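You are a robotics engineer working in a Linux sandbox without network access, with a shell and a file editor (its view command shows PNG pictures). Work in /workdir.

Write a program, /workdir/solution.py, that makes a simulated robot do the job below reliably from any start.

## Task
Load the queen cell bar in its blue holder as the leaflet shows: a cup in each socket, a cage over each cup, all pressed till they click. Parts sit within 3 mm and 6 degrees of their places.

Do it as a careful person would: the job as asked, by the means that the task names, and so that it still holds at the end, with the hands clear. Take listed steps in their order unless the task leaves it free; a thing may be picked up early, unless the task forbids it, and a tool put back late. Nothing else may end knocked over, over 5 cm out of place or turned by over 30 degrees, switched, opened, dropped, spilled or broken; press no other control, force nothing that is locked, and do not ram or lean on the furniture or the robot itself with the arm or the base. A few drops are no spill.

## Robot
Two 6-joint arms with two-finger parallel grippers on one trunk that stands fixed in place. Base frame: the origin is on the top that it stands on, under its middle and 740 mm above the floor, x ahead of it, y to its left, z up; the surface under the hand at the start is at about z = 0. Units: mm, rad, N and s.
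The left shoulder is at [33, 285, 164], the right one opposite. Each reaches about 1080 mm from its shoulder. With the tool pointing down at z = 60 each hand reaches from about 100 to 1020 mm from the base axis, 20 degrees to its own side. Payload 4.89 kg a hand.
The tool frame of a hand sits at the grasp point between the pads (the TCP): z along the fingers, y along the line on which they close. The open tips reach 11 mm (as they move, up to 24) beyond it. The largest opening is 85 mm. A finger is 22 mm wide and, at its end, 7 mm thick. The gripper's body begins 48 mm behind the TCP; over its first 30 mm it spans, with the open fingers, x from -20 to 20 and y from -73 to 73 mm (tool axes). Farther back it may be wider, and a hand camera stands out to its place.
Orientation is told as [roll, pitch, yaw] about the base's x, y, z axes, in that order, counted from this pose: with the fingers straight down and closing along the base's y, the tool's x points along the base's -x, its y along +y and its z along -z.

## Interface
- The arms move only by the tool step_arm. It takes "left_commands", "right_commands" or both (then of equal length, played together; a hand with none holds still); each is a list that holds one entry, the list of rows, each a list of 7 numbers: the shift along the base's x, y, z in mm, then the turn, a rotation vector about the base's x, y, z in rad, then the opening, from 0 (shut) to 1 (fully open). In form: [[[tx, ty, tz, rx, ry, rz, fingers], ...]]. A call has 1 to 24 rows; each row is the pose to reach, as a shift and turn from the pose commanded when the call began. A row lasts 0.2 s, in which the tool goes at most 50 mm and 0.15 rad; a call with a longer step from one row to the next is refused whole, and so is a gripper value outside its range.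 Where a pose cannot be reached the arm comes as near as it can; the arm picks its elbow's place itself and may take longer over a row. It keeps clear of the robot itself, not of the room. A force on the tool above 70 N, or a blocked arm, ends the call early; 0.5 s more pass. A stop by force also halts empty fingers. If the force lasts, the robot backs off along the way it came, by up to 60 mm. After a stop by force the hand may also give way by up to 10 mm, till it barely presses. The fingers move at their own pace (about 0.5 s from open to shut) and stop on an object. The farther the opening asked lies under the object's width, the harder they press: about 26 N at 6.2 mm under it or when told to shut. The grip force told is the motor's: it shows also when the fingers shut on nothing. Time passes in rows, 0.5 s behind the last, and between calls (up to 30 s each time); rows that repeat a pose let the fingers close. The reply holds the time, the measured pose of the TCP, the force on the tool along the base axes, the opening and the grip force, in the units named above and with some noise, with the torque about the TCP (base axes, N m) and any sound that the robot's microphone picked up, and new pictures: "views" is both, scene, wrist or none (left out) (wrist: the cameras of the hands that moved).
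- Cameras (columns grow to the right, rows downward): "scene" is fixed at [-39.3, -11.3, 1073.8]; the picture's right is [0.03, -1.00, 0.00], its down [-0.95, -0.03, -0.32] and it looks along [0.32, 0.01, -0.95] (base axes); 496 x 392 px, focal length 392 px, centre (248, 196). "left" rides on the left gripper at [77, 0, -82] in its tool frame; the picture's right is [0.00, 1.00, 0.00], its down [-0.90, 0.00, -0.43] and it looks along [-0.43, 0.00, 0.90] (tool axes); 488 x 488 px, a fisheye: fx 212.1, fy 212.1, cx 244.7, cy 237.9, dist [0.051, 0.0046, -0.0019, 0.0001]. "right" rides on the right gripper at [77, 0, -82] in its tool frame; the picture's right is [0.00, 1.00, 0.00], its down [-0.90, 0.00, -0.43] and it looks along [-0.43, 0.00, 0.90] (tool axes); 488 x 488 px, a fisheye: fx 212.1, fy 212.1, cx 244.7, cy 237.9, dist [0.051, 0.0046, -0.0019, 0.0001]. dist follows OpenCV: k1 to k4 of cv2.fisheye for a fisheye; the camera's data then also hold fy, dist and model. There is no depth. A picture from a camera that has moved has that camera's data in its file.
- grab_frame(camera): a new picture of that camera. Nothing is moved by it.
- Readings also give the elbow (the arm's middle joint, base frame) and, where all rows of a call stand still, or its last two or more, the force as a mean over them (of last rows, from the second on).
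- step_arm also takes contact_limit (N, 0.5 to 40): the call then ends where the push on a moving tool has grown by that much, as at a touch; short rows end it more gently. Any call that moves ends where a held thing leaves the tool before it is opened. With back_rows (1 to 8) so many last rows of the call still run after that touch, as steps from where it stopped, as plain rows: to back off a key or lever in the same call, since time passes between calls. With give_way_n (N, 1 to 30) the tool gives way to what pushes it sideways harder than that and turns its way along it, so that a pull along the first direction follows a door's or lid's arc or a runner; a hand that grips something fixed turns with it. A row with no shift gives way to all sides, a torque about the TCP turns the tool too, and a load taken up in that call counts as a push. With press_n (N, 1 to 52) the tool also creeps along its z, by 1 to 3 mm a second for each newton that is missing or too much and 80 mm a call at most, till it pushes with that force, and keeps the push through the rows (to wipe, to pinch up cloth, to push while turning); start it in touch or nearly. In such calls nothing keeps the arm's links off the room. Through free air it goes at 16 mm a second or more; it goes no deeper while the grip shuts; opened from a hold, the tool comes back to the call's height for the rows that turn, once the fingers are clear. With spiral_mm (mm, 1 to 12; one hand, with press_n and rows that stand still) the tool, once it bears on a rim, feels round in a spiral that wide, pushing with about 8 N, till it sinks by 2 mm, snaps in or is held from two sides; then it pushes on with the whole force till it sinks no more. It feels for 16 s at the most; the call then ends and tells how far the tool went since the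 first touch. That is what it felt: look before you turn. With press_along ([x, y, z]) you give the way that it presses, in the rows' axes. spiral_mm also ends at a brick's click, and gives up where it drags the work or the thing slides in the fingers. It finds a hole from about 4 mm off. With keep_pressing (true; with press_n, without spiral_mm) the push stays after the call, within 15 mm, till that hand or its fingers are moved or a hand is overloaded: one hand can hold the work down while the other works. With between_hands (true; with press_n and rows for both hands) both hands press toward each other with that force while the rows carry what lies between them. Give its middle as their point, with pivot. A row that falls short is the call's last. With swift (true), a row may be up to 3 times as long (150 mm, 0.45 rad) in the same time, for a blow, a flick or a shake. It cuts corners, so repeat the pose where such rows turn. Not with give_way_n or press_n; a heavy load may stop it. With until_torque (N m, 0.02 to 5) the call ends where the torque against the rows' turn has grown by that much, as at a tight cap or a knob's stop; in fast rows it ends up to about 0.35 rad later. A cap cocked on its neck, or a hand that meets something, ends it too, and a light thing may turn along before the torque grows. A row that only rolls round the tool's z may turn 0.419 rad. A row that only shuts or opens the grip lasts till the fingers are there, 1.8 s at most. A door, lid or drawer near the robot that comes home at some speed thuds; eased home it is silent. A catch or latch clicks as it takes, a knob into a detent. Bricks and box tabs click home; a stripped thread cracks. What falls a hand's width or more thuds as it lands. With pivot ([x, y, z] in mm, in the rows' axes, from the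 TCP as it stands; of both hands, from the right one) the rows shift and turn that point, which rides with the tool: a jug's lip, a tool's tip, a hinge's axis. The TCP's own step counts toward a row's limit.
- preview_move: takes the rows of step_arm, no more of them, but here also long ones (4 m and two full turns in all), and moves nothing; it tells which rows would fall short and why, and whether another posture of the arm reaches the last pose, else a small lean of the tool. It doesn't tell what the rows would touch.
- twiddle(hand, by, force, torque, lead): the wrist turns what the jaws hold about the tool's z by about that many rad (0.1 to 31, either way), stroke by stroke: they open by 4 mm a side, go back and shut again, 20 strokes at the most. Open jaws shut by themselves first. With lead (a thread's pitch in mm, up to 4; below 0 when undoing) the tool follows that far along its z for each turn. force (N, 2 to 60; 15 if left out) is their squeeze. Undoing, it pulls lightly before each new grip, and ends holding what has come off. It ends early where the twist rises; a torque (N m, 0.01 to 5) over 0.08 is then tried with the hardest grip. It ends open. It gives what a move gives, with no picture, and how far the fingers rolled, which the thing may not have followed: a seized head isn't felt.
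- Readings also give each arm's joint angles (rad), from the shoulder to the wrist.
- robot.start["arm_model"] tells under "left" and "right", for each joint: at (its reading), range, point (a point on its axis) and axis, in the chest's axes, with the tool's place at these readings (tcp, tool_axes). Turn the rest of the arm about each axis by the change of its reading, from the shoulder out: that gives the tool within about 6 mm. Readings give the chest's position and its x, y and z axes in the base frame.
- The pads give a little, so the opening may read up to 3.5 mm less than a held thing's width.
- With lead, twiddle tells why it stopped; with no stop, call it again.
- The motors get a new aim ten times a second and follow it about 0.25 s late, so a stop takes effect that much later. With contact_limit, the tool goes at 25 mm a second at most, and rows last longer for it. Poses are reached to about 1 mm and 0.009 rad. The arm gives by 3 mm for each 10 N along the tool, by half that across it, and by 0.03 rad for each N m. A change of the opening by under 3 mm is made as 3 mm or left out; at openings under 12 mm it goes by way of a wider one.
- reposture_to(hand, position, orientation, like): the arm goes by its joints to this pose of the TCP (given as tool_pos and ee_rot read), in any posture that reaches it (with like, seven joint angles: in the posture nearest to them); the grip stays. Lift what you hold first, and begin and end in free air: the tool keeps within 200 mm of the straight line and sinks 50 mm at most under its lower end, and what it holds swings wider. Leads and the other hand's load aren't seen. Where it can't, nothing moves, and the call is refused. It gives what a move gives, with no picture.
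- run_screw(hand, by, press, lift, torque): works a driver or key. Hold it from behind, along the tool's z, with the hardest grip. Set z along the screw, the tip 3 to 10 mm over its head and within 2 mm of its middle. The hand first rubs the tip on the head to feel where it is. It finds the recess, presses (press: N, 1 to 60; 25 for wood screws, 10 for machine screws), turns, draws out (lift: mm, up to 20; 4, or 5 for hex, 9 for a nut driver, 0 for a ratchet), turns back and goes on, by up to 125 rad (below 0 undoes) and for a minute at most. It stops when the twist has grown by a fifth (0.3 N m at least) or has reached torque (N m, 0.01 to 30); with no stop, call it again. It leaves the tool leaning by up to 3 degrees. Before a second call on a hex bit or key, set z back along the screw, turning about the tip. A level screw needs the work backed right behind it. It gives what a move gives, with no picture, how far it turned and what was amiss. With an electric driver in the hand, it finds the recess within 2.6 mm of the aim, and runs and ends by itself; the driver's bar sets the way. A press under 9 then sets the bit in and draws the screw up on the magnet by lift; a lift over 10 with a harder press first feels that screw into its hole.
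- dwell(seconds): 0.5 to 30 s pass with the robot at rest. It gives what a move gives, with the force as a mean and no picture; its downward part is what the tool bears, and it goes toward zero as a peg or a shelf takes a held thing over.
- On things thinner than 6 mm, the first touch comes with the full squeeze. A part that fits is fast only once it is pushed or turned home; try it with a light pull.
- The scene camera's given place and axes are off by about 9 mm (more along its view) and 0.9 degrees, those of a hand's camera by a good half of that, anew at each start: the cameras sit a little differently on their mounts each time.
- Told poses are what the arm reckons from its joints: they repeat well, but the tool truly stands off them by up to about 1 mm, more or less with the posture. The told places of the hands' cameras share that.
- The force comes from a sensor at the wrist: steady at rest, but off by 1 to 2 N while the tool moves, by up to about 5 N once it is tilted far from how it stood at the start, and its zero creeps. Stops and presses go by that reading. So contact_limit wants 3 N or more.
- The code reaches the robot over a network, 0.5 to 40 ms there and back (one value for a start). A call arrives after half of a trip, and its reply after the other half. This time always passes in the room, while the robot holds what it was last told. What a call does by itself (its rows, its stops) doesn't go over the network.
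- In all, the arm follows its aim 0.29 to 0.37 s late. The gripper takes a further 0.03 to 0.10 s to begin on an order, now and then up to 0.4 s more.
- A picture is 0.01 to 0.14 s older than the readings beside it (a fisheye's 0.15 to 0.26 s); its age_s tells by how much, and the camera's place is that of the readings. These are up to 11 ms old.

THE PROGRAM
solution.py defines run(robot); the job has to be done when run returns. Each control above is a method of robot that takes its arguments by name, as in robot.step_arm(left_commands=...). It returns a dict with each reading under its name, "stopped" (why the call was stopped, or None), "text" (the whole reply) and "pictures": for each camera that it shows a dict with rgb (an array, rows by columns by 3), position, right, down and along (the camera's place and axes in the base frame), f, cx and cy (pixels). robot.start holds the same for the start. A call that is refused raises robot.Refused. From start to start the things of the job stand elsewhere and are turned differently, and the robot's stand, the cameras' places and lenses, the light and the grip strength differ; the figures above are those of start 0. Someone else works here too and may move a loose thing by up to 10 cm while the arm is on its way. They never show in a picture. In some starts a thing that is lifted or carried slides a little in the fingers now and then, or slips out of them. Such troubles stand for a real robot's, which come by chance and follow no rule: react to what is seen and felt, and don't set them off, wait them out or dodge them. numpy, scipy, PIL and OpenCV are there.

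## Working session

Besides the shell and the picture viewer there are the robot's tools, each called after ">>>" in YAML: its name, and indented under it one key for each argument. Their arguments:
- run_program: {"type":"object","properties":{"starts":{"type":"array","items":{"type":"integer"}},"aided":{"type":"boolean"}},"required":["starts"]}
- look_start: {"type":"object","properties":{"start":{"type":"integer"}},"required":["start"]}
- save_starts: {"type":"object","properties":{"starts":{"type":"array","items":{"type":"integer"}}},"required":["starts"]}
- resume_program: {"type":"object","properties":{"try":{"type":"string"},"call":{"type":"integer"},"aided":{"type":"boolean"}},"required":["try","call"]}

Start 0 reads:
time: 0.0
left_tool_pos: [528.3, 190.0, 347.0]
left_ee_rot: [0.0, 0.0, 0.002]
left_contact_force: [0.0, 0.0, 0.0]
left_moment: [0.0, 0.0, 0.0]
left_grip_width: 85.1
left_grip_force: 0.1
left_joint angles: [0.197, 0.03, 0.0, 1.541, 1.571, 1.571, 0.199]
left_elbow: [71.0, 411.1, 589.0]
right_tool_pos: [449.8, -334.6, 352.4]
right_ee_rot: [0.002, 0.0, 0.0]
right_contact_force: [0.0, 0.0, 0.0]
right_moment: [0.0, 0.0, 0.0]
right_grip_width: 85.1
right_grip_force: 0.0
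right_joint angles: [-0.127, -0.276, 0.0, 1.791, 1.515, 1.569, -0.127]
right_elbow: [-53.9, -398.2, 572.9]
chest position: [0.1, 0.1, 164.1]
chest axes: [[1.0, 0.0, 0.0], [0.0, 1.0, 0.0], [0.0, 0.0, 1.0]]
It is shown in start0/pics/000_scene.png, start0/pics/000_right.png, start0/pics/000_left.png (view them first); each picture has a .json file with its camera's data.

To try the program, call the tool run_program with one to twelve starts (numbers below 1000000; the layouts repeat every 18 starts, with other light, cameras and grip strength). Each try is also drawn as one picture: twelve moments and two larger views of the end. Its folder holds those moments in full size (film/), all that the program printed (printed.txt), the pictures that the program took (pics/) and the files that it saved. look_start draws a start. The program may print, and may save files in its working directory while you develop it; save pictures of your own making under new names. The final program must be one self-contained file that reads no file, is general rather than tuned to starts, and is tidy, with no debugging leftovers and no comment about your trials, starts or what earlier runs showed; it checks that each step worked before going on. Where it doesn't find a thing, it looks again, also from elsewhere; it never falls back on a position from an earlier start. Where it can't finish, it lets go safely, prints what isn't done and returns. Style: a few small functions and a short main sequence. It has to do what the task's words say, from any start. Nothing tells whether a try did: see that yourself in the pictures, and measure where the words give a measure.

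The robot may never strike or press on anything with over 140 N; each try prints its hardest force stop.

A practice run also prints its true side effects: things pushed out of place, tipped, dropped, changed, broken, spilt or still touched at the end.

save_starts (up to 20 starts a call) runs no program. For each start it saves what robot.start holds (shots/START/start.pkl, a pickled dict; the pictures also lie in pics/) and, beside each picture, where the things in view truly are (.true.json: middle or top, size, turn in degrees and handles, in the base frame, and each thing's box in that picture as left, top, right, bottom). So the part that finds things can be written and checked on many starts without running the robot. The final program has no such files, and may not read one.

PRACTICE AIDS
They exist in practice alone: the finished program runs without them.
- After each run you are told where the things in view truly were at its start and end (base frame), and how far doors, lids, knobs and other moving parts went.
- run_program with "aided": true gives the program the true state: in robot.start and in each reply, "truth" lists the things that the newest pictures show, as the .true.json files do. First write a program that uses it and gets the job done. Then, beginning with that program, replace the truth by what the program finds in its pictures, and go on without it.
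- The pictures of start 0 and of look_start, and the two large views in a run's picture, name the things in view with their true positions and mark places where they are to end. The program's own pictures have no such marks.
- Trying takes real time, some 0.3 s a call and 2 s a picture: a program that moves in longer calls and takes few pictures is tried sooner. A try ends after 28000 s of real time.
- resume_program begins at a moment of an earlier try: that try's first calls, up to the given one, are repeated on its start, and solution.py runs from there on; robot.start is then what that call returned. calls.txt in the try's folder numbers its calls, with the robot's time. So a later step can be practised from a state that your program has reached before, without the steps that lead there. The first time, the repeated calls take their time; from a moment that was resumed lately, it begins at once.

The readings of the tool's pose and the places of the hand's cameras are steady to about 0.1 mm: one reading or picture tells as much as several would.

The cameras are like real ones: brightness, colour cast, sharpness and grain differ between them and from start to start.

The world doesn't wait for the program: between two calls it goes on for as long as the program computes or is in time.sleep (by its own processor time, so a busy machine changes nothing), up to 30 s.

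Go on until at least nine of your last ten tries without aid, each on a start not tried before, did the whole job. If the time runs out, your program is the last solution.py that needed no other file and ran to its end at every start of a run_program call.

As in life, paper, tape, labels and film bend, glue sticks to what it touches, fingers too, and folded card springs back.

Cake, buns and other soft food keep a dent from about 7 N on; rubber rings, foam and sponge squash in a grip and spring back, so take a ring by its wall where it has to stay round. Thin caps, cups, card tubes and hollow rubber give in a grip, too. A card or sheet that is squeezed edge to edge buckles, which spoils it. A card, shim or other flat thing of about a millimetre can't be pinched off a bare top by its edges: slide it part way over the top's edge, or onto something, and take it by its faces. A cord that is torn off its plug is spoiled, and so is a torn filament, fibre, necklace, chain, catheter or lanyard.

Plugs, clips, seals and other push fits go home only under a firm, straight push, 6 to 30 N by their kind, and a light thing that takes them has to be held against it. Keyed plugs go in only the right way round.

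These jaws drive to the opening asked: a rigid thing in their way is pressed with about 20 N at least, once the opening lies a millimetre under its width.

```bash
cd /workdir; ls -laR . | head -50; cat start0/pics/*.json; nproc; python3 -c "import cv2, scipy, numpy; print(cv2.__version__, scipy.__version__, numpy.__version__)"
```

```text
.:
total 16
drwxr-xr-x  4 agent agent 4096 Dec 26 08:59 .
drwxr-xr-x 22 root  root  4096 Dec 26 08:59 ..
drwxr-xr-x  2 agent agent 4096 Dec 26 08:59 pics
drwxr-xr-x  3 agent agent 4096 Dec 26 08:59 start0

./pics:
total 8
drwxr-xr-x 2 agent agent 4096 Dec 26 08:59 .
drwxr-xr-x 4 agent agent 4096 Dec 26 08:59 ..

./start0:
total 12
drwxr-xr-x 3 agent agent 4096 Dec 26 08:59 .
drwxr-xr-x 4 agent agent 4096 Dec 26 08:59 ..
drwxr-xr-x 2 agent agent 4096 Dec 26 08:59 pics

./start0/pics:
total 964
drwxr-xr-x 2 agent agent   4096 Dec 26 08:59 .
drwxr-xr-x 3 agent agent   4096 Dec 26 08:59 ..
-rw-r--r-- 1 agent agent    269 Jan  1  1970 000_left.json
-rw-r--r-- 1 agent agent 331883 Jan  1  1970 000_left.png
-rw-r--r-- 1 agent agent    268 Jan  1  1970 000_right.json
-rw-r--r-- 1 agent agent 353473 Jan  1  1970 000_right.png
-rw-r--r-- 1 agent agent    195 Jan  1  1970 000_scene.json
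-rw-r--r-- 1 agent agent 273461 Jan  1  1970 000_scene.png
{"position": [449.7, 189.1, 428.0], "right": [-0.0014, 1.0, -0.0009], "down": [0.9023, 0.0016, 0.4312], "along": [0.4312, -0.0002, -0.9023], "f": 212.1, "cx": 244.7, "cy": 237.9, "fy": 212.1, "dist": [0.051, 0.0046, -0.0019, 0.0001], "model": "fisheye", "age_s": 0.205}{"position": [373.0, -334.4, 434.0], "right": [-0.0007, 1.0, 0.0002], "down": [0.9025, 0.0005, 0.4307], "along": [0.4307, 0.0005, -0.9025], "f": 212.1, "cx": 244.7, "cy": 237.9, "fy": 212.1, "dist": [0.051, 0.0046, -0.0019, 0.0001], "model": "fisheye", "age_s": 0.193}{"position": [-39.3, -11.3, 1073.8], "right": [0.0267, -0.9996, 0.0], "down": [-0.9463, -0.0253, -0.3224], "along": [0.3223, 0.0086, -0.9466], "f": 391.8, "cx": 248.0, "cy": 196.0, "age_s": 0.03}2
4.12.0 1.16.1 2.3.5
```

View /workdir/start0/pics/000_scene.png

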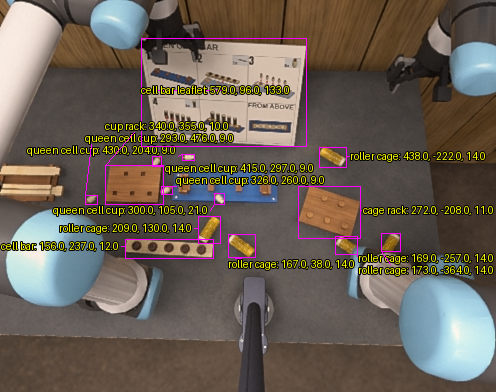

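View /workdir/start0/pics/000_right.png

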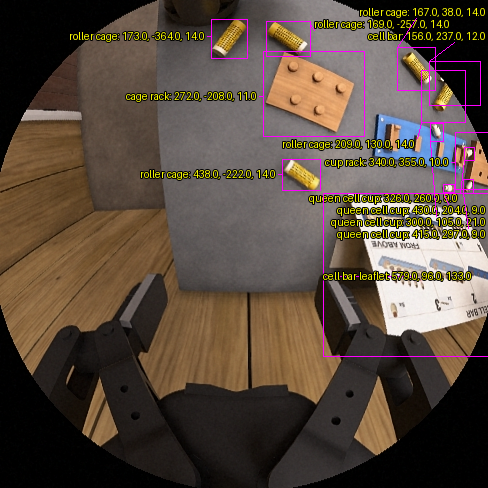

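View /workdir/start0/pics/000_left.png

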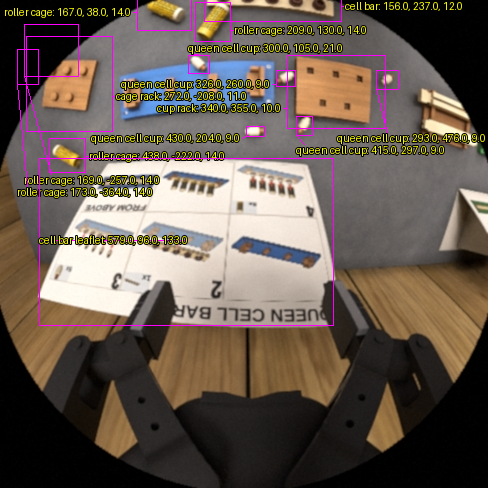

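>>> save_starts:
  starts: [0,1,2,3,4,5,6,7,8,9,10,11,12,13,14,15,16,17]

```text
shots/0: start.pkl, pics/000_scene.true.json, pics/000_right.true.json, pics/000_left.true.json
shots/1: start.pkl, pics/000_scene.true.json, pics/000_right.true.json, pics/000_left.true.json
shots/2: start.pkl, pics/000_scene.true.json, pics/000_right.true.json, pics/000_left.true.json
shots/3: start.pkl, pics/000_scene.true.json, pics/000_right.true.json, pics/000_left.true.json
shots/4: start.pkl, pics/000_scene.true.json, pics/000_right.true.json, pics/000_left.true.json
shots/5: start.pkl, pics/000_scene.true.json, pics/000_right.true.json, pics/000_left.true.json
shots/6: start.pkl, pics/000_scene.true.json, pics/000_right.true.json, pics/000_left.true.json
shots/7: start.pkl, pics/000_scene.true.json, pics/000_right.true.json, pics/000_left.true.json
shots/8: start.pkl, pics/000_scene.true.json, pics/000_right.true.json, pics/000_left.true.json
shots/9: start.pkl, pics/000_scene.true.json, pics/000_right.true.json, pics/000_left.true.json
shots/10: start.pkl, pics/000_scene.true.json, pics/000_right.true.json, pics/000_left.true.json
shots/11: start.pkl, pics/000_scene.true.json, pics/000_right.true.json, pics/000_left.true.json
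shots/12: start.pkl, pics/000_scene.true.json, pics/000_right.true.json, pics/000_left.true.json
shots/13: start.pkl, pics/000_scene.true.json, pics/000_right.true.json, pics/000_left.true.json
shots/14: start.pkl, pics/000_scene.true.json, pics/000_right.true.json, pics/000_left.true.json
shots/15: start.pkl, pics/000_scene.true.json, pics/000_right.true.json, pics/000_left.true.json
shots/16: start.pkl, pics/000_scene.true.json, pics/000_right.true.json, pics/000_left.true.json
shots/17: start.pkl, pics/000_scene.true.json, pics/000_right.true.json, pics/000_left.true.json
```

>>> look_start:
  start: 1

```text
time: 0.0
left_tool_pos: [553.7, 88.2, 339.6]
left_ee_rot: [0.0, 0.0, 0.0]
left_contact_force: [0.0, 0.0, 0.0]
left_moment: [0.0, 0.0, 0.0]
left_grip_width: 85.2
left_grip_force: 0.0
left_joint angles: [0.365, 0.208, 0.0, 1.358, 1.567, 1.571, 0.365]
left_elbow: [140.0, 382.0, 580.0]
right_tool_pos: [442.0, -402.1, 329.7]
right_ee_rot: [-0.002, 0.0, 0.0]
right_contact_force: [0.0, 0.0, 0.0]
right_moment: [0.0, 0.0, 0.0]
right_grip_width: 85.2
right_grip_force: 0.1
right_joint angles: [-0.309, -0.321, 0.0, 1.881, 1.562, 1.573, -0.311]
right_elbow: [-65.0, -373.1, 566.9]
chest position: [-0.0, 0.1, 164.0]
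chest axes: [[1.0, 0.0, 0.0], [0.0, 1.0, 0.0], [0.0, 0.0, 1.0]]
pictures: runs/002_start1/pics/000_scene.png, runs/002_start1/pics/000_right.png, runs/002_start1/pics/000_left.png
```

```bash
cd /workdir; cat shots/0/pics/000_scene.true.json; echo; python3 -c "
import pickle
d=pickle.load(open('shots/0/start.pkl','rb'))
for k,v in d.items():
    if k=='pictures':
        for c,p in v.items(): print(c,{a:(b if a!='rgb' else b.shape) for a,b in p.items()})
    else: print(k,repr(v))
"; ls shots/0/pics
```

```text
{"time_s": 0.0, "things": [{"name": "cell bar", "centre": [156.0, 237.0, 12.0], "size": [240.0, 36.0, 23.0], "yaw": 88.0, "tilt": 0, "foot_top_z": [0.0, 23.0], "box": [125, 239, 213, 258]}, {"name": "queen cell cup", "centre": [326.0, 260.0, 9.0], "size": [17.0, 17.0, 33.0], "yaw": -59.0, "tilt": 90, "foot_top_z": [0.0, 17.0], "box": [161, 186, 172, 194]}, {"name": "roller cage", "centre": [209.0, 130.0, 14.0], "size": [28.0, 28.0, 72.0], "yaw": -30.0, "tilt": 90, "foot_top_z": [0.0, 28.0], "box": [198, 216, 220, 243]}, {"name": "queen cell cup", "centre": [430.0, 204.0, 9.0], "size": [17.0, 17.0, 33.0], "yaw": 94.0, "tilt": 90, "foot_top_z": [0.0, 17.0], "box": [182, 154, 194, 160]}, {"name": "roller cage", "centre": [169.0, -257.0, 14.0], "size": [28.0, 28.0, 72.0], "yaw": -124.0, "tilt": 90, "foot_top_z": [0.0, 28.0], "box": [335, 236, 357, 254]}, {"name": "queen cell cup", "centre": [300.0, 105.0, 21.0], "size": [17.0, 17.0, 33.0], "yaw": -46.0, "tilt": 90, "foot_top_z": [12.0, 29.0], "box": [214, 193, 224, 204]}, {"name": "roller cage", "centre": [167.0, 38.0, 14.0], "size": [28.0, 28.0, 72.0], "yaw": -125.0, "tilt": 90, "foot_top_z": [0.0, 28.0], "box": [228, 234, 255, 257]}, {"name": "queen cell cup", "centre": [293.0, 476.0, 9.0], "size": [17.0, 17.0, 33.0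], "yaw": 130.0, "tilt": 90, "foot_top_z": [0.0, 17.0], "box": [85, 195, 97, 204]}, {"name": "roller cage", "centre": [438.0, -222.0, 14.0], "size": [28.0, 28.0, 72.0], "yaw": 58.0, "tilt": 90, "foot_top_z": [0.0, 28.0], "box": [319, 147, 346, 167]}, {"name": "queen cell cup", "centre": [415.0, 297.0, 9.0], "size": [17.0, 17.0, 33.0], "yaw": -29.0, "tilt": 90, "foot_top_z": [0.0, 17.0], "box": [152, 156, 161, 166]}, {"name": "roller cage", "centre": [173.0, -364.0, 14.0], "size": [28.0, 28.0, 72.0], "yaw": -123.0, "tilt": 90, "foot_top_z": [-5.0, 33.0], "box": [381, 233, 400, 251]}, {"name": "cell bar leaflet", "centre": [579.0, 96.0, 133.0], "size": [420.0, 193.0, 265.0], "yaw": -93.0, "tilt": 0, "foot_top_z": [0.0, 265.0], "box": [141, 38, 306, 146]}, {"name": "cage rack", "centre": [272.0, -208.0, 11.0], "size": [150.0, 110.0, 22.0], "yaw": -108.0, "tilt": 0, "foot_top_z": [0.0, 22.0], "box": [298, 186, 360, 238]}, {"name": "cup rack", "centre": [340.0, 355.0, 10.0], "size": [150.0, 110.0, 20.0], "yaw": -90.0, "tilt": 0, "foot_top_z": [0.0, 20.0], "box": [105, 165, 163, 204]}]}
stopped None
text 'time: 0.0\nleft_tool_pos: [528.3, 190.0, 347.0]\nleft_ee_rot: [0.0, 0.0, 0.002]\nleft_contact_force: [0.0, 0.0, 0.0]\nleft_moment: [0.0, 0.0, 0.0]\nleft_grip_width: 85.1\nleft_grip_force: 0.1\nleft_joint angles: [0.197, 0.03, 0.0, 1.541, 1.571, 1.571, 0.199]\nleft_elbow: [71.0, 411.1, 589.0]\nright_tool_pos: [449.8, -334.6, 352.4]\nright_ee_rot: [0.002, 0.0, 0.0]\nright_contact_force: [0.0, 0.0, 0.0]\nright_moment: [0.0, 0.0, 0.0]\nright_grip_width: 85.1\nright_grip_force: 0.0\nright_joint angles: [-0.127, -0.276, 0.0, 1.791, 1.515, 1.569, -0.127]\nright_elbow: [-53.9, -398.2, 572.9]\nchest position: [0.1, 0.1, 164.1]\nchest axes: [[1.0, 0.0, 0.0], [0.0, 1.0, 0.0], [0.0, 0.0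, 1.0]]'
time 0.0
left_tool_pos [528.3, 190.0, 347.0]
left_ee_rot [0.0, 0.0, 0.002]
left_contact_force [0.0, 0.0, 0.0]
left_moment [0.0, 0.0, 0.0]
left_grip_width 85.1
left_grip_force 0.1
left_joint angles [0.197, 0.03, 0.0, 1.541, 1.571, 1.571, 0.199]
left_elbow [71.0, 411.1, 589.0]
right_tool_pos [449.8, -334.6, 352.4]
right_ee_rot [0.002, 0.0, 0.0]
right_contact_force [0.0, 0.0, 0.0]
right_moment [0.0, 0.0, 0.0]
right_grip_width 85.1
right_grip_force 0.0
right_joint angles [-0.127, -0.276, 0.0, 1.791, 1.515, 1.569, -0.127]
right_elbow [-53.9, -398.2, 572.9]
chest position [0.1, 0.1, 164.1]
chest axes [[1.0, 0.0, 0.0], [0.0, 1.0, 0.0], [0.0, 0.0, 1.0]]
scene {'position': array([ -39.3,  -11.3, 1073.8]), 'right': array([ 0.0267, -0.9996,  0.    ]), 'down': array([-0.9463, -0.0253, -0.3224]), 'along': array([ 0.3223,  0.0086, -0.9466]), 'f': 391.8, 'cx': 248.0, 'cy': 196.0, 'age_s': 0.03, 'rgb': (392, 496, 3)}
right {'position': array([ 373. , -334.4,  434. ]), 'right': array([-7.e-04,  1.e+00,  2.e-04]), 'down': array([9.025e-01, 5.000e-04, 4.307e-01]), 'along': array([ 4.307e-01,  5.000e-04, -9.025e-01]), 'f': 212.1, 'cx': 244.7, 'cy': 237.9, 'fy': 212.1, 'dist': array([ 0.051 ,  0.0046, -0.0019,  0.0001]), 'model': 'fisheye', 'age_s': 0.193, 'rgb': (488, 488, 3)}
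left {'position': array([449.7, 189.1, 428. ]), 'right': array([-1.4e-03,  1.0e+00, -9.0e-04]), 'down': array([0.9023, 0.0016, 0.4312]), 'along': array([ 4.312e-01, -2.000e-04, -9.023e-01]), 'f': 212.1, 'cx': 244.7, 'cy': 237.9, 'fy': 212.1, 'dist': array([ 0.051 ,  0.0046, -0.0019,  0.0001]), 'model': 'fisheye', 'age_s': 0.205, 'rgb': (488, 488, 3)}
arm_model {'left': {'at': [0.19705, 0.02897, 0.0, 1.54182, 1.57062, 1.57097, 0.19827], 'range': [[-2.96706, 2.96706], [-1.65806, 1.95477], [0.0, 0.0], [0.03491, 2.86234], [-1.15192, 4.76475], [-2.96706, 2.96706], [-3.05433, 3.05433]], 'point': [[60.0, 420.0, 0.0], [33.0, 284.7, 0.0], [33.0, 284.7, 0.0], [70.7, 410.7, 424.9], [455.1, 334.0, 424.9], [430.2, 209.5, 424.9], [528.3, 189.9, 324.9]], 'axis': [[0.0, 0.0, -1.0], [0.1957, 0.9807, 0.0], [0.0, 0.0, 0.0], [0.1957, 0.9807, 0.0], [-0.1957, -0.9807, 0.0], [0.9807, -0.1957, 0.0], [-0.0001, -0.0001, 1.0]], 'slides': [False, False, False, False, False, False, False], 'tcp': [528.3, 189.9, 182.9], 'tool_axes': [[-1.0, -0.0013, -0.0001], [-0.0013, 1.0, 0.0001], [0.0001, 0.0001, -1.0]]}, 'right': {'at': [-0.12741, -0.27524, 0.0, 1.79106, 1.51495, 1.56975, -0.12811], 'range': [[-2.96706, 2.96706], [-1.65806, 1.95477], [0.0, 0.0], [0.03491, 2.86234], [-1.15192, 4.76475], [-2.96706, 2.96706], [-3.05433, 3.05433]], 'point': [[60.0, -420.0, 0.0], [77.5, -283.1, 0.0], [77.5, -283.1, 0.0], [-53.7, -398.4, 409.0], [334.6, -448.1, 430.6], [350.7, -322.1, 430.6], [449.8, -334.7, 330.5]], 'axis': [[0.0, 0.0, 1.0], [0.1271, 0.9919, 0.0], [0.0, 0.0, 0.0], [0.1271, 0.9919, 0.0], [-0.1271, -0.9919, 0.0], [-0.9919, 0.1271, 0.0009], [-0.0007, 0.0011, -1.0]], 'slides': [False, False, False, False, False, False, False], 'tcp': [449.7, -334.6, 188.5], 'tool_axes': [[-1.0, -0.0008, 0.0007], [-0.0008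, 1.0, 0.0011], [-0.0007, 0.0011, -1.0]]}}
000_left.json
000_left.png
000_left.true.json
000_right.json
000_right.png
000_right.true.json
000_scene.json
000_scene.png
000_scene.true.json
```

```bash
cd /workdir; mkdir -p v; python3 -c "
from PIL import Image
for g in range(3):
    im=Image.new('RGB',(496*3,392*2))
    for i in range(6):
        im.paste(Image.open(f'shots/{g*6+i}/pics/000_scene.png'),((i%3)*496,(i//3)*392))
    im.save(f'v/scenes{g}.png')
"
```

```text
(no output)
```

View /workdir/v/scenes0.png

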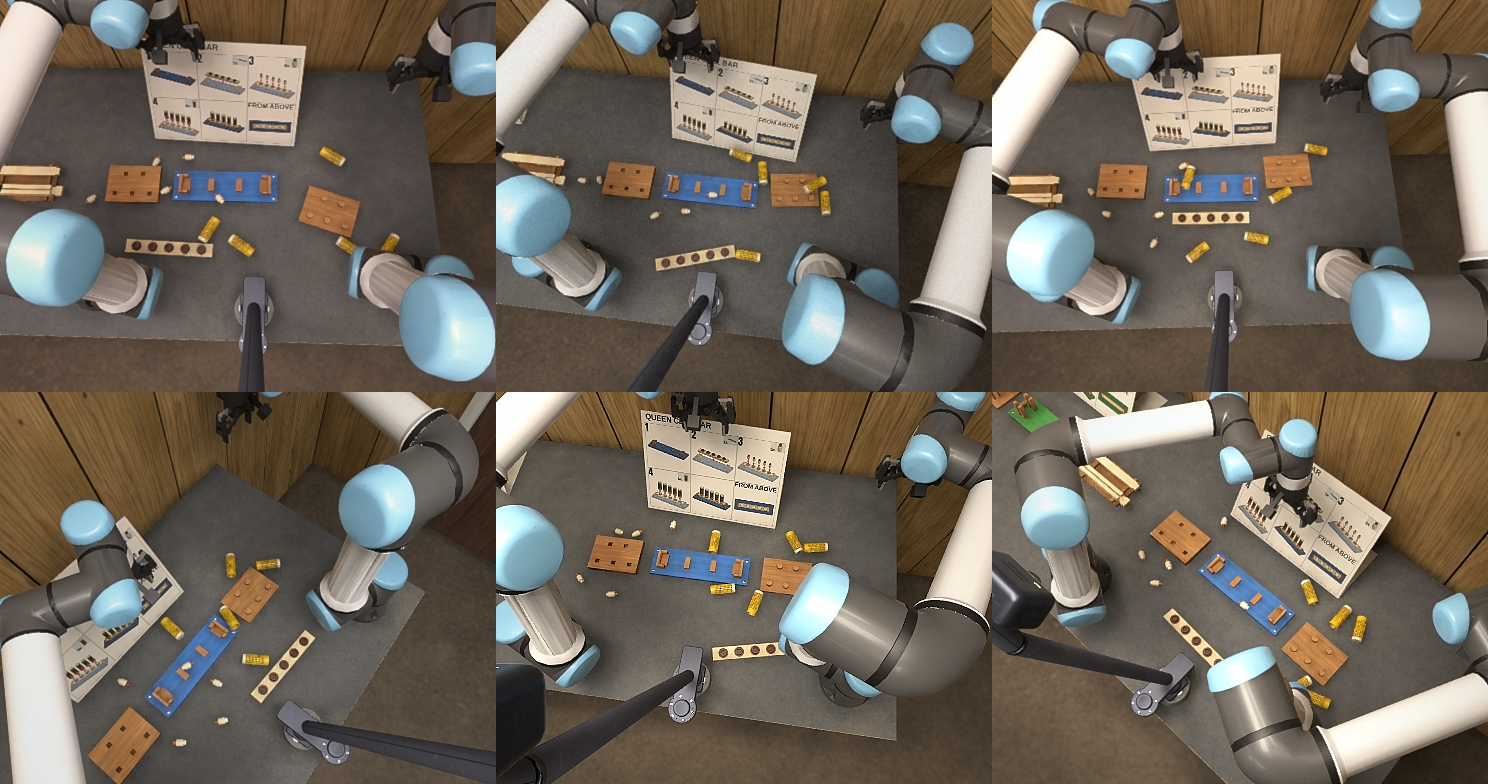

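View /workdir/v/scenes1.png

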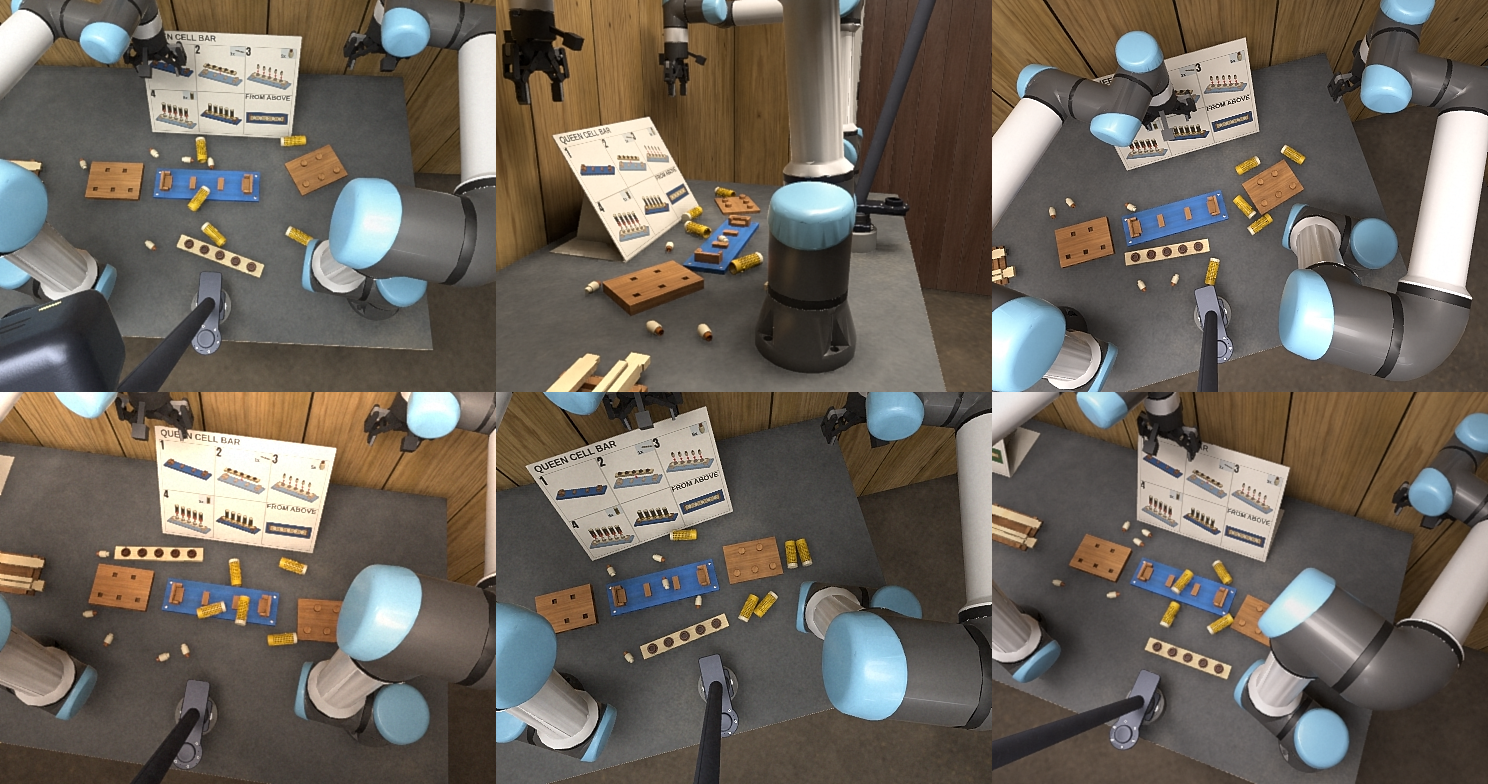

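View /workdir/v/scenes2.png

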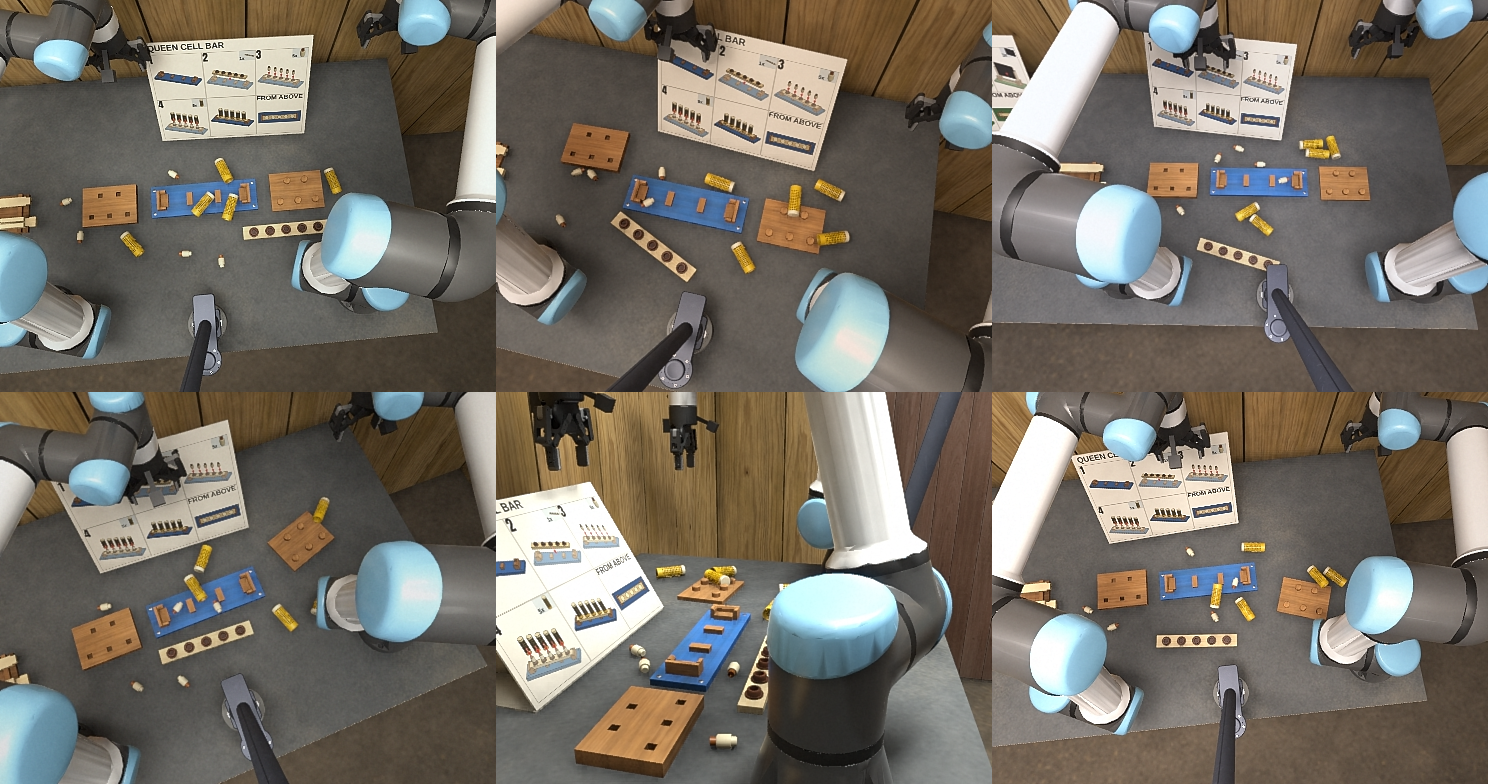

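```bash
cd /workdir; cat > summ.py <<'E'
import json,pickle,glob,sys
import numpy as np
for s in map(int,sys.argv[1:]):
    th={}
    for c in ['scene','left','right']:
        for t in json.load(open(f'shots/{s}/pics/000_{c}.true.json'))['things']:
            th[(t['name'],tuple(t['centre']))]=t
    d=pickle.load(open(f'shots/{s}/start.pkl','rb'))
    print('==',s,'L',d['left_tool_pos'],'R',d['right_tool_pos'],'cam',d['pictures']['scene']['position'],d['pictures']['scene']['f'])
    by={}
    for k,t in sorted(th.items()):
        by.setdefault(t['name'],[]).append('(%d,%d,%d|%d%s)'%(*t['centre'],t['yaw'],'' if t['tilt'] in(0,90) else ' t%d'%t['tilt']) + ('*UP' if t['tilt']==0 and t['name'] in('roller cage','queen cell cup') else ''))
    for n,v in by.items(): print('  ',n,' '.join(v))
E
python3 summ.py $(seq 0 17)
```

```text
== 0 L [528.3, 190.0, 347.0] R [449.8, -334.6, 352.4] cam [ -39.3  -11.3 1073.8] 391.8
   cage rack (272,-208,11|-108)
   cell bar (156,237,12|88)
   cell bar leaflet (579,96,133|-93)
   cup rack (340,355,10|-90)
   queen cell cup (293,476,9|130) (300,105,21|-46) (326,260,9|-59) (415,297,9|-29) (430,204,9|94)
   roller cage (167,38,14|-125) (169,-257,14|-124) (173,-364,14|-123) (209,130,14|-30) (438,-222,14|58)
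== 1 L [553.7, 88.2, 339.6] R [442.0, -402.1, 329.7] cam [ -19.6 -110.  1097.7] 361.9
   cage rack (371,-228,11|-83)
   cell bar (120,53,12|107)
   cell bar leaflet (586,-23,133|-96)
   cup rack (340,305,10|-90)
   queen cell cup (237,199,9|-54) (260,110,9|4) (320,31,21|93) (324,454,9|-94) (334,403,9|27)
   roller cage (144,-104,14|87) (335,-327,14|7) (389,-288,24|66) (414,-121,14|-81) (470,-42,14|164)
== 2 L [549.7, 112.3, 304.5] R [467.5, -310.2, 330.2] cam [  12.6  -29.7 1080.7] 351.3
   cage rack (396,-209,11|-86)
   cell bar (242,42,12|-90)
   cell bar leaflet (582,40,133|-87)
   cup rack (367,325,10|-93)
   queen cell cup (169,216,9|-32) (255,208,9|110) (260,365,9|-110) (333,421,9|-136) (420,130,9|-62)
   roller cage (136,82,14|-52) (176,-98,14|-102) (312,-179,14|-62) (373,113,26|177) (469,-306,14|-102)
== 3 L [473.7, 26.7, 293.3] R [571.3, -474.3, 322.2] cam [  68.5  156.4 1087.2] 386.9
   cage rack (340,-225,11|-90)
   cell bar (134,-110,12|86)
   cell bar leaflet (608,96,133|-91)
   cup rack (340,305,10|-90)
   queen cell cup (180,111,9|49) (233,217,9|39) (253,42,9|15) (344,55,21|-116) (456,195,9|-166)
   roller cage (206,-74,14|-147) (341,-126,20|-89 t100) (355,-337,14|45) (444,-264,14|131) (451,-1,14|-6)
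== 4 L [559.8, 29.0, 348.9] R [500.2, -461.7, 287.7] cam [-114.4 -160.  1096.7] 378.8
   cage rack (340,-225,11|-90)
   cell bar (103,-159,12|-77)
   cell bar leaflet (609,33,133|-93)
   queen cell cup (214,287,9|-78) (250,396,9|44) (422,320,9|76) (423,260,9|-54) (466,153,9|173)
   roller cage (243,-141,14|167) (273,-40,14|104) (423,10,14|179) (448,-304,14|101) (456,-238,14|32)
== 5 L [474.3, 19.8, 301.1] R [463.3, -480.1, 354.1] cam [-113.1 -367.2 1429.6] 538.5
   cage rack (330,-224,11|-91)
   cell bar (136,42,12|-94)
   cell bar leaflet (599,40,133|-90)
   cup rack (340,305,10|-90)
   queen cell cup (185,252,9|-55) (223,353,9|63) (252,269,9|62) (302,13,21|95) (467,244,9|-150)
   roller cage (228,-250,14|-107) (233,-305,14|-162) (459,-212,14|-180) (459,-99,14|-121) (465,-273,14|23)
== 6 L [540.0, 151.1, 257.9] R [536.9, -359.9, 310.3] cam [-103.8  -99.  1085.2] 409.4
   cage rack (401,-274,11|-62)
   cell bar (135,-11,12|72)
   cell bar leaflet (602,8,133|-91)
   cup rack (340,305,10|-90)
   queen cell cup (156,180,9|-126) (391,409,9|29) (409,34,9|-164) (417,103,9|-5) (435,205,9|47)
   roller cage (192,10,14|138) (196,-224,14|-117) (290,57,26|149) (449,65,14|-80) (490,-205,14|6)
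== 7 L [592.0, 285.7, 344.0] R [579.0, -318.4, 330.1] cam [  -2.  1007.9  375.8] 436.4
   cage rack (353,-216,11|-61)
   cell bar leaflet (558,32,133|-90)
   cup rack (351,336,10|-124)
   queen cell cup (208,452,9|134) (286,463,9|151) (292,106,21|-40) (404,152,9|109) (457,371,9|-95)
   roller cage (143,-143,14|39) (211,201,14|56) (380,40,14|152) (419,-308,14|153) (438,-68,14|-7)
== 8 L [473.9, -27.1, 248.4] R [386.3, -456.1, 331.0] cam [  41.5  -82.8 1108. ] 388.9
   cage rack (303,-262,11|-74)
   cell bar (199,84,12|-96)
   cell bar leaflet (573,-60,133|-88)
   cup rack (290,305,10|-90)
   queen cell cup (117,81,9|143) (127,174,9|-163) (356,158,9|-46) (402,382,9|-178) (416,326,9|-151)
   roller cage (111,-26,14|153) (204,-192,14|-160) (265,-164,14|116) (381,-348,14|-140) (385,-208,14|15)
== 9 L [543.6, 139.9, 341.4] R [627.4, -354.7, 292.6] cam [   2.9 -114.  1065.3] 414.8
   cell bar (400,179,12|97)
   cell bar leaflet (560,-27,133|-90)
   cup rack (290,255,10|-90)
   queen cell cup (124,112,9|119) (149,58,9|-149) (149,259,9|163) (209,324,9|-74) (378,330,9|96)
   roller cage (212,-182,14|104) (260,9,26|-157) (269,-71,26|-1) (373,-36,14|-77) (415,-188,14|79)
== 10 L [560.6, -13.5, 328.7] R [445.0, -419.3, 289.2] cam [  19.9  -87.1 1006.2] 370.7
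   cage rack (304,-169,11|-93)
   cell bar (144,59,12|-82)
   cell bar leaflet (532,69,133|-84)
   queen cell cup (127,215,9|27) (226,4,9|161) (296,78,21|6) (370,220,9|15) (373,84,9|-34)
   roller cage (174,-171,14|125) (175,-124,14|-4) (288,-311,14|1) (291,-276,14|-100) (421,2,14|169)
== 11 L [550.1, 109.8, 329.7] R [620.2, -489.2, 263.1] cam [ -28.2 -268.5 1134.4] 416.0
   cell bar (151,-53,12|-90)
   cell bar leaflet (594,52,133|-90)
   cup rack (340,305,10|-90)
   queen cell cup (226,387,9|-87) (248,220,9|-60) (427,224,9|-105) (464,213,9|-105) (464,283,9|177)
   roller cage (246,40,14|-4) (268,-103,17|54 t96) (346,43,26|-15) (395,-330,14|-11) (418,-52,14|-129)
== 12 L [603.2, 137.2, 285.5] R [582.8, -460.2, 344.4] cam [  71.9 -103.  1139.1] 407.9
   cell bar (230,-232,12|-90)
   cell bar leaflet (616,-111,133|-92)
   cup rack (340,255,10|-90)
   queen cell cup (158,-46,9|2) (188,51,9|87) (260,340,9|176) (364,381,9|112) (418,73,9|-128)
   roller cage (226,195,14|127) (304,-82,26|152) (319,-7,26|-43) (358,-382,14|-166) (414,-72,20|127 t101)
== 13 L [546.3, 128.4, 256.9] R [475.4, -410.4, 257.1] cam [ -19.7 -135.8 1056.3] 447.4
   cage rack (290,-175,11|-90)
   cell bar (169,140,12|-114)
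   cell bar leaflet (552,0,133|-93)
   cup rack (385,356,10|-88)
   queen cell cup (181,378,9|-132) (268,180,21|-138) (312,341,9|146) (312,380,9|-51) (353,170,9|-73)
   roller cage (187,-78,14|-138) (278,-276,19|-158 t100) (348,-170,24|95) (359,20,14|81) (398,-250,14|73)
== 14 L [529.2, 185.2, 311.4] R [565.2, -228.5, 317.2] cam [ -64.1   96.  1044.7] 347.0
   cage rack (340,-225,11|-90)
   cell bar (110,102,12|-106)
   cell bar leaflet (605,165,133|-96)
   cup rack (340,305,10|-90)
   queen cell cup (245,277,9|38) (342,-36,21|-72) (400,36,9|0) (420,170,9|-22) (454,105,9|68)
   roller cage (202,34,14|-40) (242,75,14|-147) (438,-145,14|175) (459,-198,14|13) (470,-127,14|6)
== 15 L [475.0, 9.8, 273.8] R [462.6, -463.2, 269.7] cam [ -31.3   10.1 1041.3] 412.0
   cage rack (356,-313,11|-71)
   cell bar (188,25,12|-93)
   cell bar leaflet (555,10,133|-93)
   cup rack (290,255,10|-90)
   queen cell cup (117,111,9|-154) (149,220,9|36) (262,-33,21|6) (296,64,21|122) (374,239,9|79)
   roller cage (171,-184,14|-162) (176,-287,14|-47) (328,2,26|66) (402,-44,14|-129) (415,-400,19|0 t99)
== 16 L [559.9, 38.8, 313.3] R [520.2, -455.6, 272.5] cam [ 35.  859.1 375.7] 494.4
   cage rack (371,-202,11|-95)
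   cell bar (173,160,12|-88)
   cell bar leaflet (543,136,133|-92)
   queen cell cup (184,360,9|12) (220,176,9|92) (363,196,9|-63) (398,148,9|-29)
   roller cage (177,-223,14|-168) (203,-93,14|83) (369,-238,24|51) (374,-309,19|-48 t99) (511,-293,14|-54)
== 17 L [558.2, 52.3, 354.0] R [589.8, -420.0, 268.3] cam [  31.1  -40.6 1150.6] 382.0
   cell bar (159,89,12|85)
   cell bar leaflet (607,142,133|-87)
   queen cell cup (227,29,9|21) (228,338,9|-71) (288,415,9|57) (321,-43,21|157) (442,89,9|35)
   roller cage (239,-65,14|-62) (287,18,24|-112 t108) (311,-351,14|-44) (315,-298,19|-47 t100) (434,-111,14|173)
```

```bash
cd /workdir; cat > lib0.py <<'E'
import numpy as np, pickle
from scipy.spatial.transform import Rotation as Rot
R0=np.diag([-1.,1,-1])
def rpy(r,p,y): return Rot.from_euler('xyz',[r,p,y]).as_matrix()@R0
class Arm:
    def __init__(s,robot,side):
        s.r=robot; s.side=side; s.read(robot.start); s.p=s.mp.copy(); s.R=s.mR.copy(); s.g=1.0
    def read(s,d):
        s.last=d; s.mp=np.array(d[s.side+'_tool_pos']); s.mR=rpy(*d[s.side+'_ee_rot'])
    def go(s,p,R=None,g=None,v=45,w=0.14,**kw):
        p=np.array(p,float); R=s.R if R is None else R; g=s.g if g is None else g
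        while True:
            d=p-s.p; rv=Rot.from_matrix(R@s.R.T).as_rotvec()
            n=int(max(1,np.ceil(np.linalg.norm(d)/v),np.ceil(np.linalg.norm(rv)/w)))
            m=min(n,24)
            rows=[[*(d*(i+1)/n),*(rv*(i+1)/n),g] for i in range(m)]
            k=dict(kw) if m==n else {}
            out=s.r.step_arm(**{s.side+'_commands':[[[float(x) for x in r] for r in rows]]},**k)
            s.read(out); s.g=g
            s.p=s.p+d*m/n; s.R=Rot.from_rotvec(rv*m/n).as_matrix()@s.R
            if out['stopped']:
                print('stopped',out['stopped']); s.p=s.mp.copy(); s.R=s.mR.copy(); return out
            if m==n: return out
E
cat lib0.py > solution.py; cat >> solution.py <<'E'
def run(robot):
    L=Arm(robot,'left'); Rr=Arm(robot,'right')
    o=L.go([400,190,347]); print(o['text'])
    for y in (220,96,-30):
        for (x,z) in ((470,220),(440,130)):
            o=L.go([x,y,z],rpy(0,-0.5,0))
            o=robot.grab_frame(camera='left'); print(L.mp, o.keys())
    print(o['text'])
    o=L.go([380,96,200],rpy(0,0,0))
    for p in ([330,150,90],[330,20,90],[330,260,60],[230,130,60],[180,237,70],[340,355,70]):
        L.go([p[0],p[1],150]); o=L.go(p); robot.grab_frame(camera='left'); print(L.mp); L.go([p[0],p[1],150])
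    print(robot.preview_move(left_commands=[[[0,0,-100,0,1.57,0,1]]])['text'])
    Rr.go([300,-208,200]);Rr.go([280,-208,70]); robot.grab_frame(camera='right')
    Rr.go([280,-208,150]);Rr.go([430,-222,150]); Rr.go([430,-222,50]); robot.grab_frame(camera='right')
E
```

```text
(no output)
```

>>> run_program:
  starts: [0]
  aided: true

```text
start 0: the program ran to its end; ended at 40 s after 46 calls; force stops 0; side effects: none; picture: runs/003_start0/film.png
truly, at the start (base frame, mm): cell bar middle [156.0, 237.0, 12.0], turned 88.0 degrees; queen cell cup middle [326.0, 260.0, 9.0], turned -59.0 degrees; roller cage middle [209.0, 130.0, 14.0], turned -30.0 degrees; queen cell cup middle [430.0, 204.0, 9.0], turned 94.0 degrees; roller cage middle [169.0, -257.0, 14.0], turned -124.0 degrees; queen cell cup middle [300.0, 105.0, 21.0], turned -46.0 degrees; roller cage middle [167.0, 38.0, 14.0], turned -125.0 degrees; queen cell cup middle [293.0, 476.0, 9.0], turned 130.0 degrees; roller cage middle [438.0, -222.0, 14.0], turned 58.0 degrees; queen cell cup middle [415.0, 297.0, 9.0], turned -29.0 degrees; roller cage middle [173.0, -364.0, 14.0], turned -123.0 degrees; cell bar leaflet middle [579.0, 96.0, 133.0], turned -93.0 degrees; cage rack middle [272.0, -208.0, 11.0], turned -108.0 degrees; cup rack middle [340.0, 355.0, 10.0], turned -90.0 degrees
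truly, at the end (base frame, mm): cell bar middle [156.0, 237.0, 12.0], turned 88.0 degrees; queen cell cup middle [326.0, 260.0, 9.0], turned -59.0 degrees; roller cage middle [209.0, 130.0, 14.0], turned -30.0 degrees; queen cell cup middle [430.0, 204.0, 9.0], turned 94.0 degrees; roller cage middle [169.0, -257.0, 14.0], turned -124.0 degrees; queen cell cup middle [300.0, 105.0, 21.0], turned -46.0 degrees; roller cage middle [167.0, 38.0, 14.0], turned -125.0 degrees; queen cell cup middle [293.0, 476.0, 9.0], turned 130.0 degrees; roller cage middle [438.0, -222.0, 14.0], turned 58.0 degrees; queen cell cup middle [415.0, 297.0, 9.0], turned -29.0 degrees; roller cage middle [173.0, -364.0, 14.0], turned -123.0 degrees; cup rack middle [340.0, 355.0, 10.0], turned -90.0 degrees; cage rack middle [272.0, -208.0, 11.0], turned -108.0 degrees; cell bar leaflet middle [579.0, 96.0, 133.0], turned -93.0 degrees; frame top bar middle [310.0, 675.0, 30.0], turned -90.0 degrees; frame bottom bar middle [370.0, 675.0, 25.0], turned -90.0 degrees
time: 1.3
left_tool_pos: [399.6, 189.9, 346.3]
left_ee_rot: [0.0, -0.004, 0.002]
left_contact_force: [0.7, 0.1, 0.0]
left_moment: [0.01, 0.1, -0.02]
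left_grip_width: 85.1
left_grip_force: 0.0
left_joint angles: [0.264, -0.25, 0.0, 1.789, 1.543, 1.573, 0.265]
left_elbow: [-42.9, 441.0, 576.0]
right_tool_pos: [449.8, -334.5, 352.4]
right_ee_rot: [0.002, 0.002, 0.002]
right_contact_force: [0.0, 0.3, -0.1]
right_moment: [-0.05, 0.0, 0.0]
right_grip_width: 85.1
right_grip_force: 0.0
right_joint angles: [-0.127, -0.276, 0.0, 1.791, 1.515, 1.569, -0.127]
right_elbow: [-53.9, -398.2, 572.9]
left joints allow a turn about the tool's z of: [3.316, -2.793]
chest position: [0.1, 0.1, 164.1]
chest axes: [[1.0, 0.0001, 0.0], [-0.0001, 1.0, 0.0], [0.0, 0.0, 1.0]]
[469.8 220.2 219.9] dict_keys(['stopped', 'text', 'taken', 'truth', 'pictures'])
[440.  220.  130.6] dict_keys(['stopped', 'text', 'taken', 'truth', 'pictures'])
[469.5  95.6 219.3] dict_keys(['stopped', 'text', 'taken', 'truth', 'pictures'])
[439.8  96.3 129.8] dict_keys(['stopped', 'text', 'taken', 'truth', 'pictures'])
[469.7 -29.9 219.4] dict_keys(['stopped', 'text', 'taken', 'truth', 'pictures'])
[439.8 -30.3 129.9] dict_keys(['stopped', 'text', 'taken', 'truth', 'pictures'])
taken
[329.7 149.8  89.2]
[330.2  19.9  89.7]
[330.1 259.7  60.3]
[229.7 130.   60.1]
[180.  236.7  94.9]
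[340.1 354.9  95.2]
every row is in reach
```

```bash
cd /workdir; ls runs/003_start0 runs/003_start0/pics; cat runs/003_start0/calls.txt | cut -c1-200| head -60; python3 -c "
from PIL import Image
import glob
fs=sorted(glob.glob('runs/003_start0/pics/*.png'))
fs=[f for f in fs if '000_' not in f]
print(fs)
im=Image.new('RGB',(488*3,488*2))
for i in range(6): im.paste(Image.open(fs[i]),((i%3)*488,(i//3)*488))
im.save('v/a.png')
"
```

```text
runs/003_start0:
calls.txt
film
film.png
pics
printed.txt
solution.py

runs/003_start0/pics:
000_left.json
000_left.png
000_right.json
000_right.png
000_scene.json
000_scene.png
003_left.json
003_left.png
005_left.json
005_left.png
008_left.json
008_left.png
010_left.json
010_left.png
012_left.json
012_left.png
014_left.json
014_left.png
019_left.json
019_left.png
024_left.json
024_left.png
028_left.json
028_left.png
033_left.json
033_left.png
038_left.json
038_left.png
042_left.json
042_left.png
048_right.json
048_right.png
053_right.json
053_right.png
1 1.3 s step_arm
2 2.8 s step_arm
3 2.8 s grab_frame
4 4.1 s step_arm
5 4.1 s grab_frame
6 5.6 s step_arm
7 5.6 s grab_frame
8 6.9 s step_arm
9 6.9 s grab_frame
10 8.4 s step_arm
11 8.4 s grab_frame
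12 9.7 s step_arm
13 9.7 s grab_frame
14 11.2 s step_arm
15 12.3 s step_arm
16 13.3 s step_arm
17 13.4 s grab_frame
18 14.5 s step_arm
19 15.7 s step_arm
20 16.8 s step_arm
21 16.8 s grab_frame
22 17.9 s step_arm
23 19.8 s step_arm
24 20.9 s step_arm
25 20.9 s grab_frame
26 22.0 s step_arm
27 23.4 s step_arm
28 24.5 s step_arm
29 24.5 s grab_frame
30 25.6 s step_arm
31 26.9 s step_arm
32 28.0 s step_arm
33 28.0 s grab_frame
34 29.1 s step_arm
35 30.7 s step_arm
36 31.8 s step_arm
37 31.8 s grab_frame
38 32.9 s step_arm
39 33.0 s preview_move
40 34.8 s step_arm
41 36.1 s step_arm
42 36.1 s grab_frame
43 37.2 s step_arm
44 38.7 s step_arm
45 40.0 s step_arm
46 40.0 s grab_frame
['runs/003_start0/pics/003_left.png', 'runs/003_start0/pics/005_left.png', 'runs/003_start0/pics/008_left.png', 'runs/003_start0/pics/010_left.png', 'runs/003_start0/pics/012_left.png', 'runs/003_start0/pics/014_left.png', 'runs/003_start0/pics/019_left.png', 'runs/003_start0/pics/024_left.png', 'runs/003_start0/pics/028_left.png', 'runs/003_start0/pics/033_left.png', 'runs/003_start0/pics/038_left.png', 'runs/003_start0/pics/042_left.png', 'runs/003_start0/pics/048_right.png', 'runs/003_start0/pics/053_right.png']
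```

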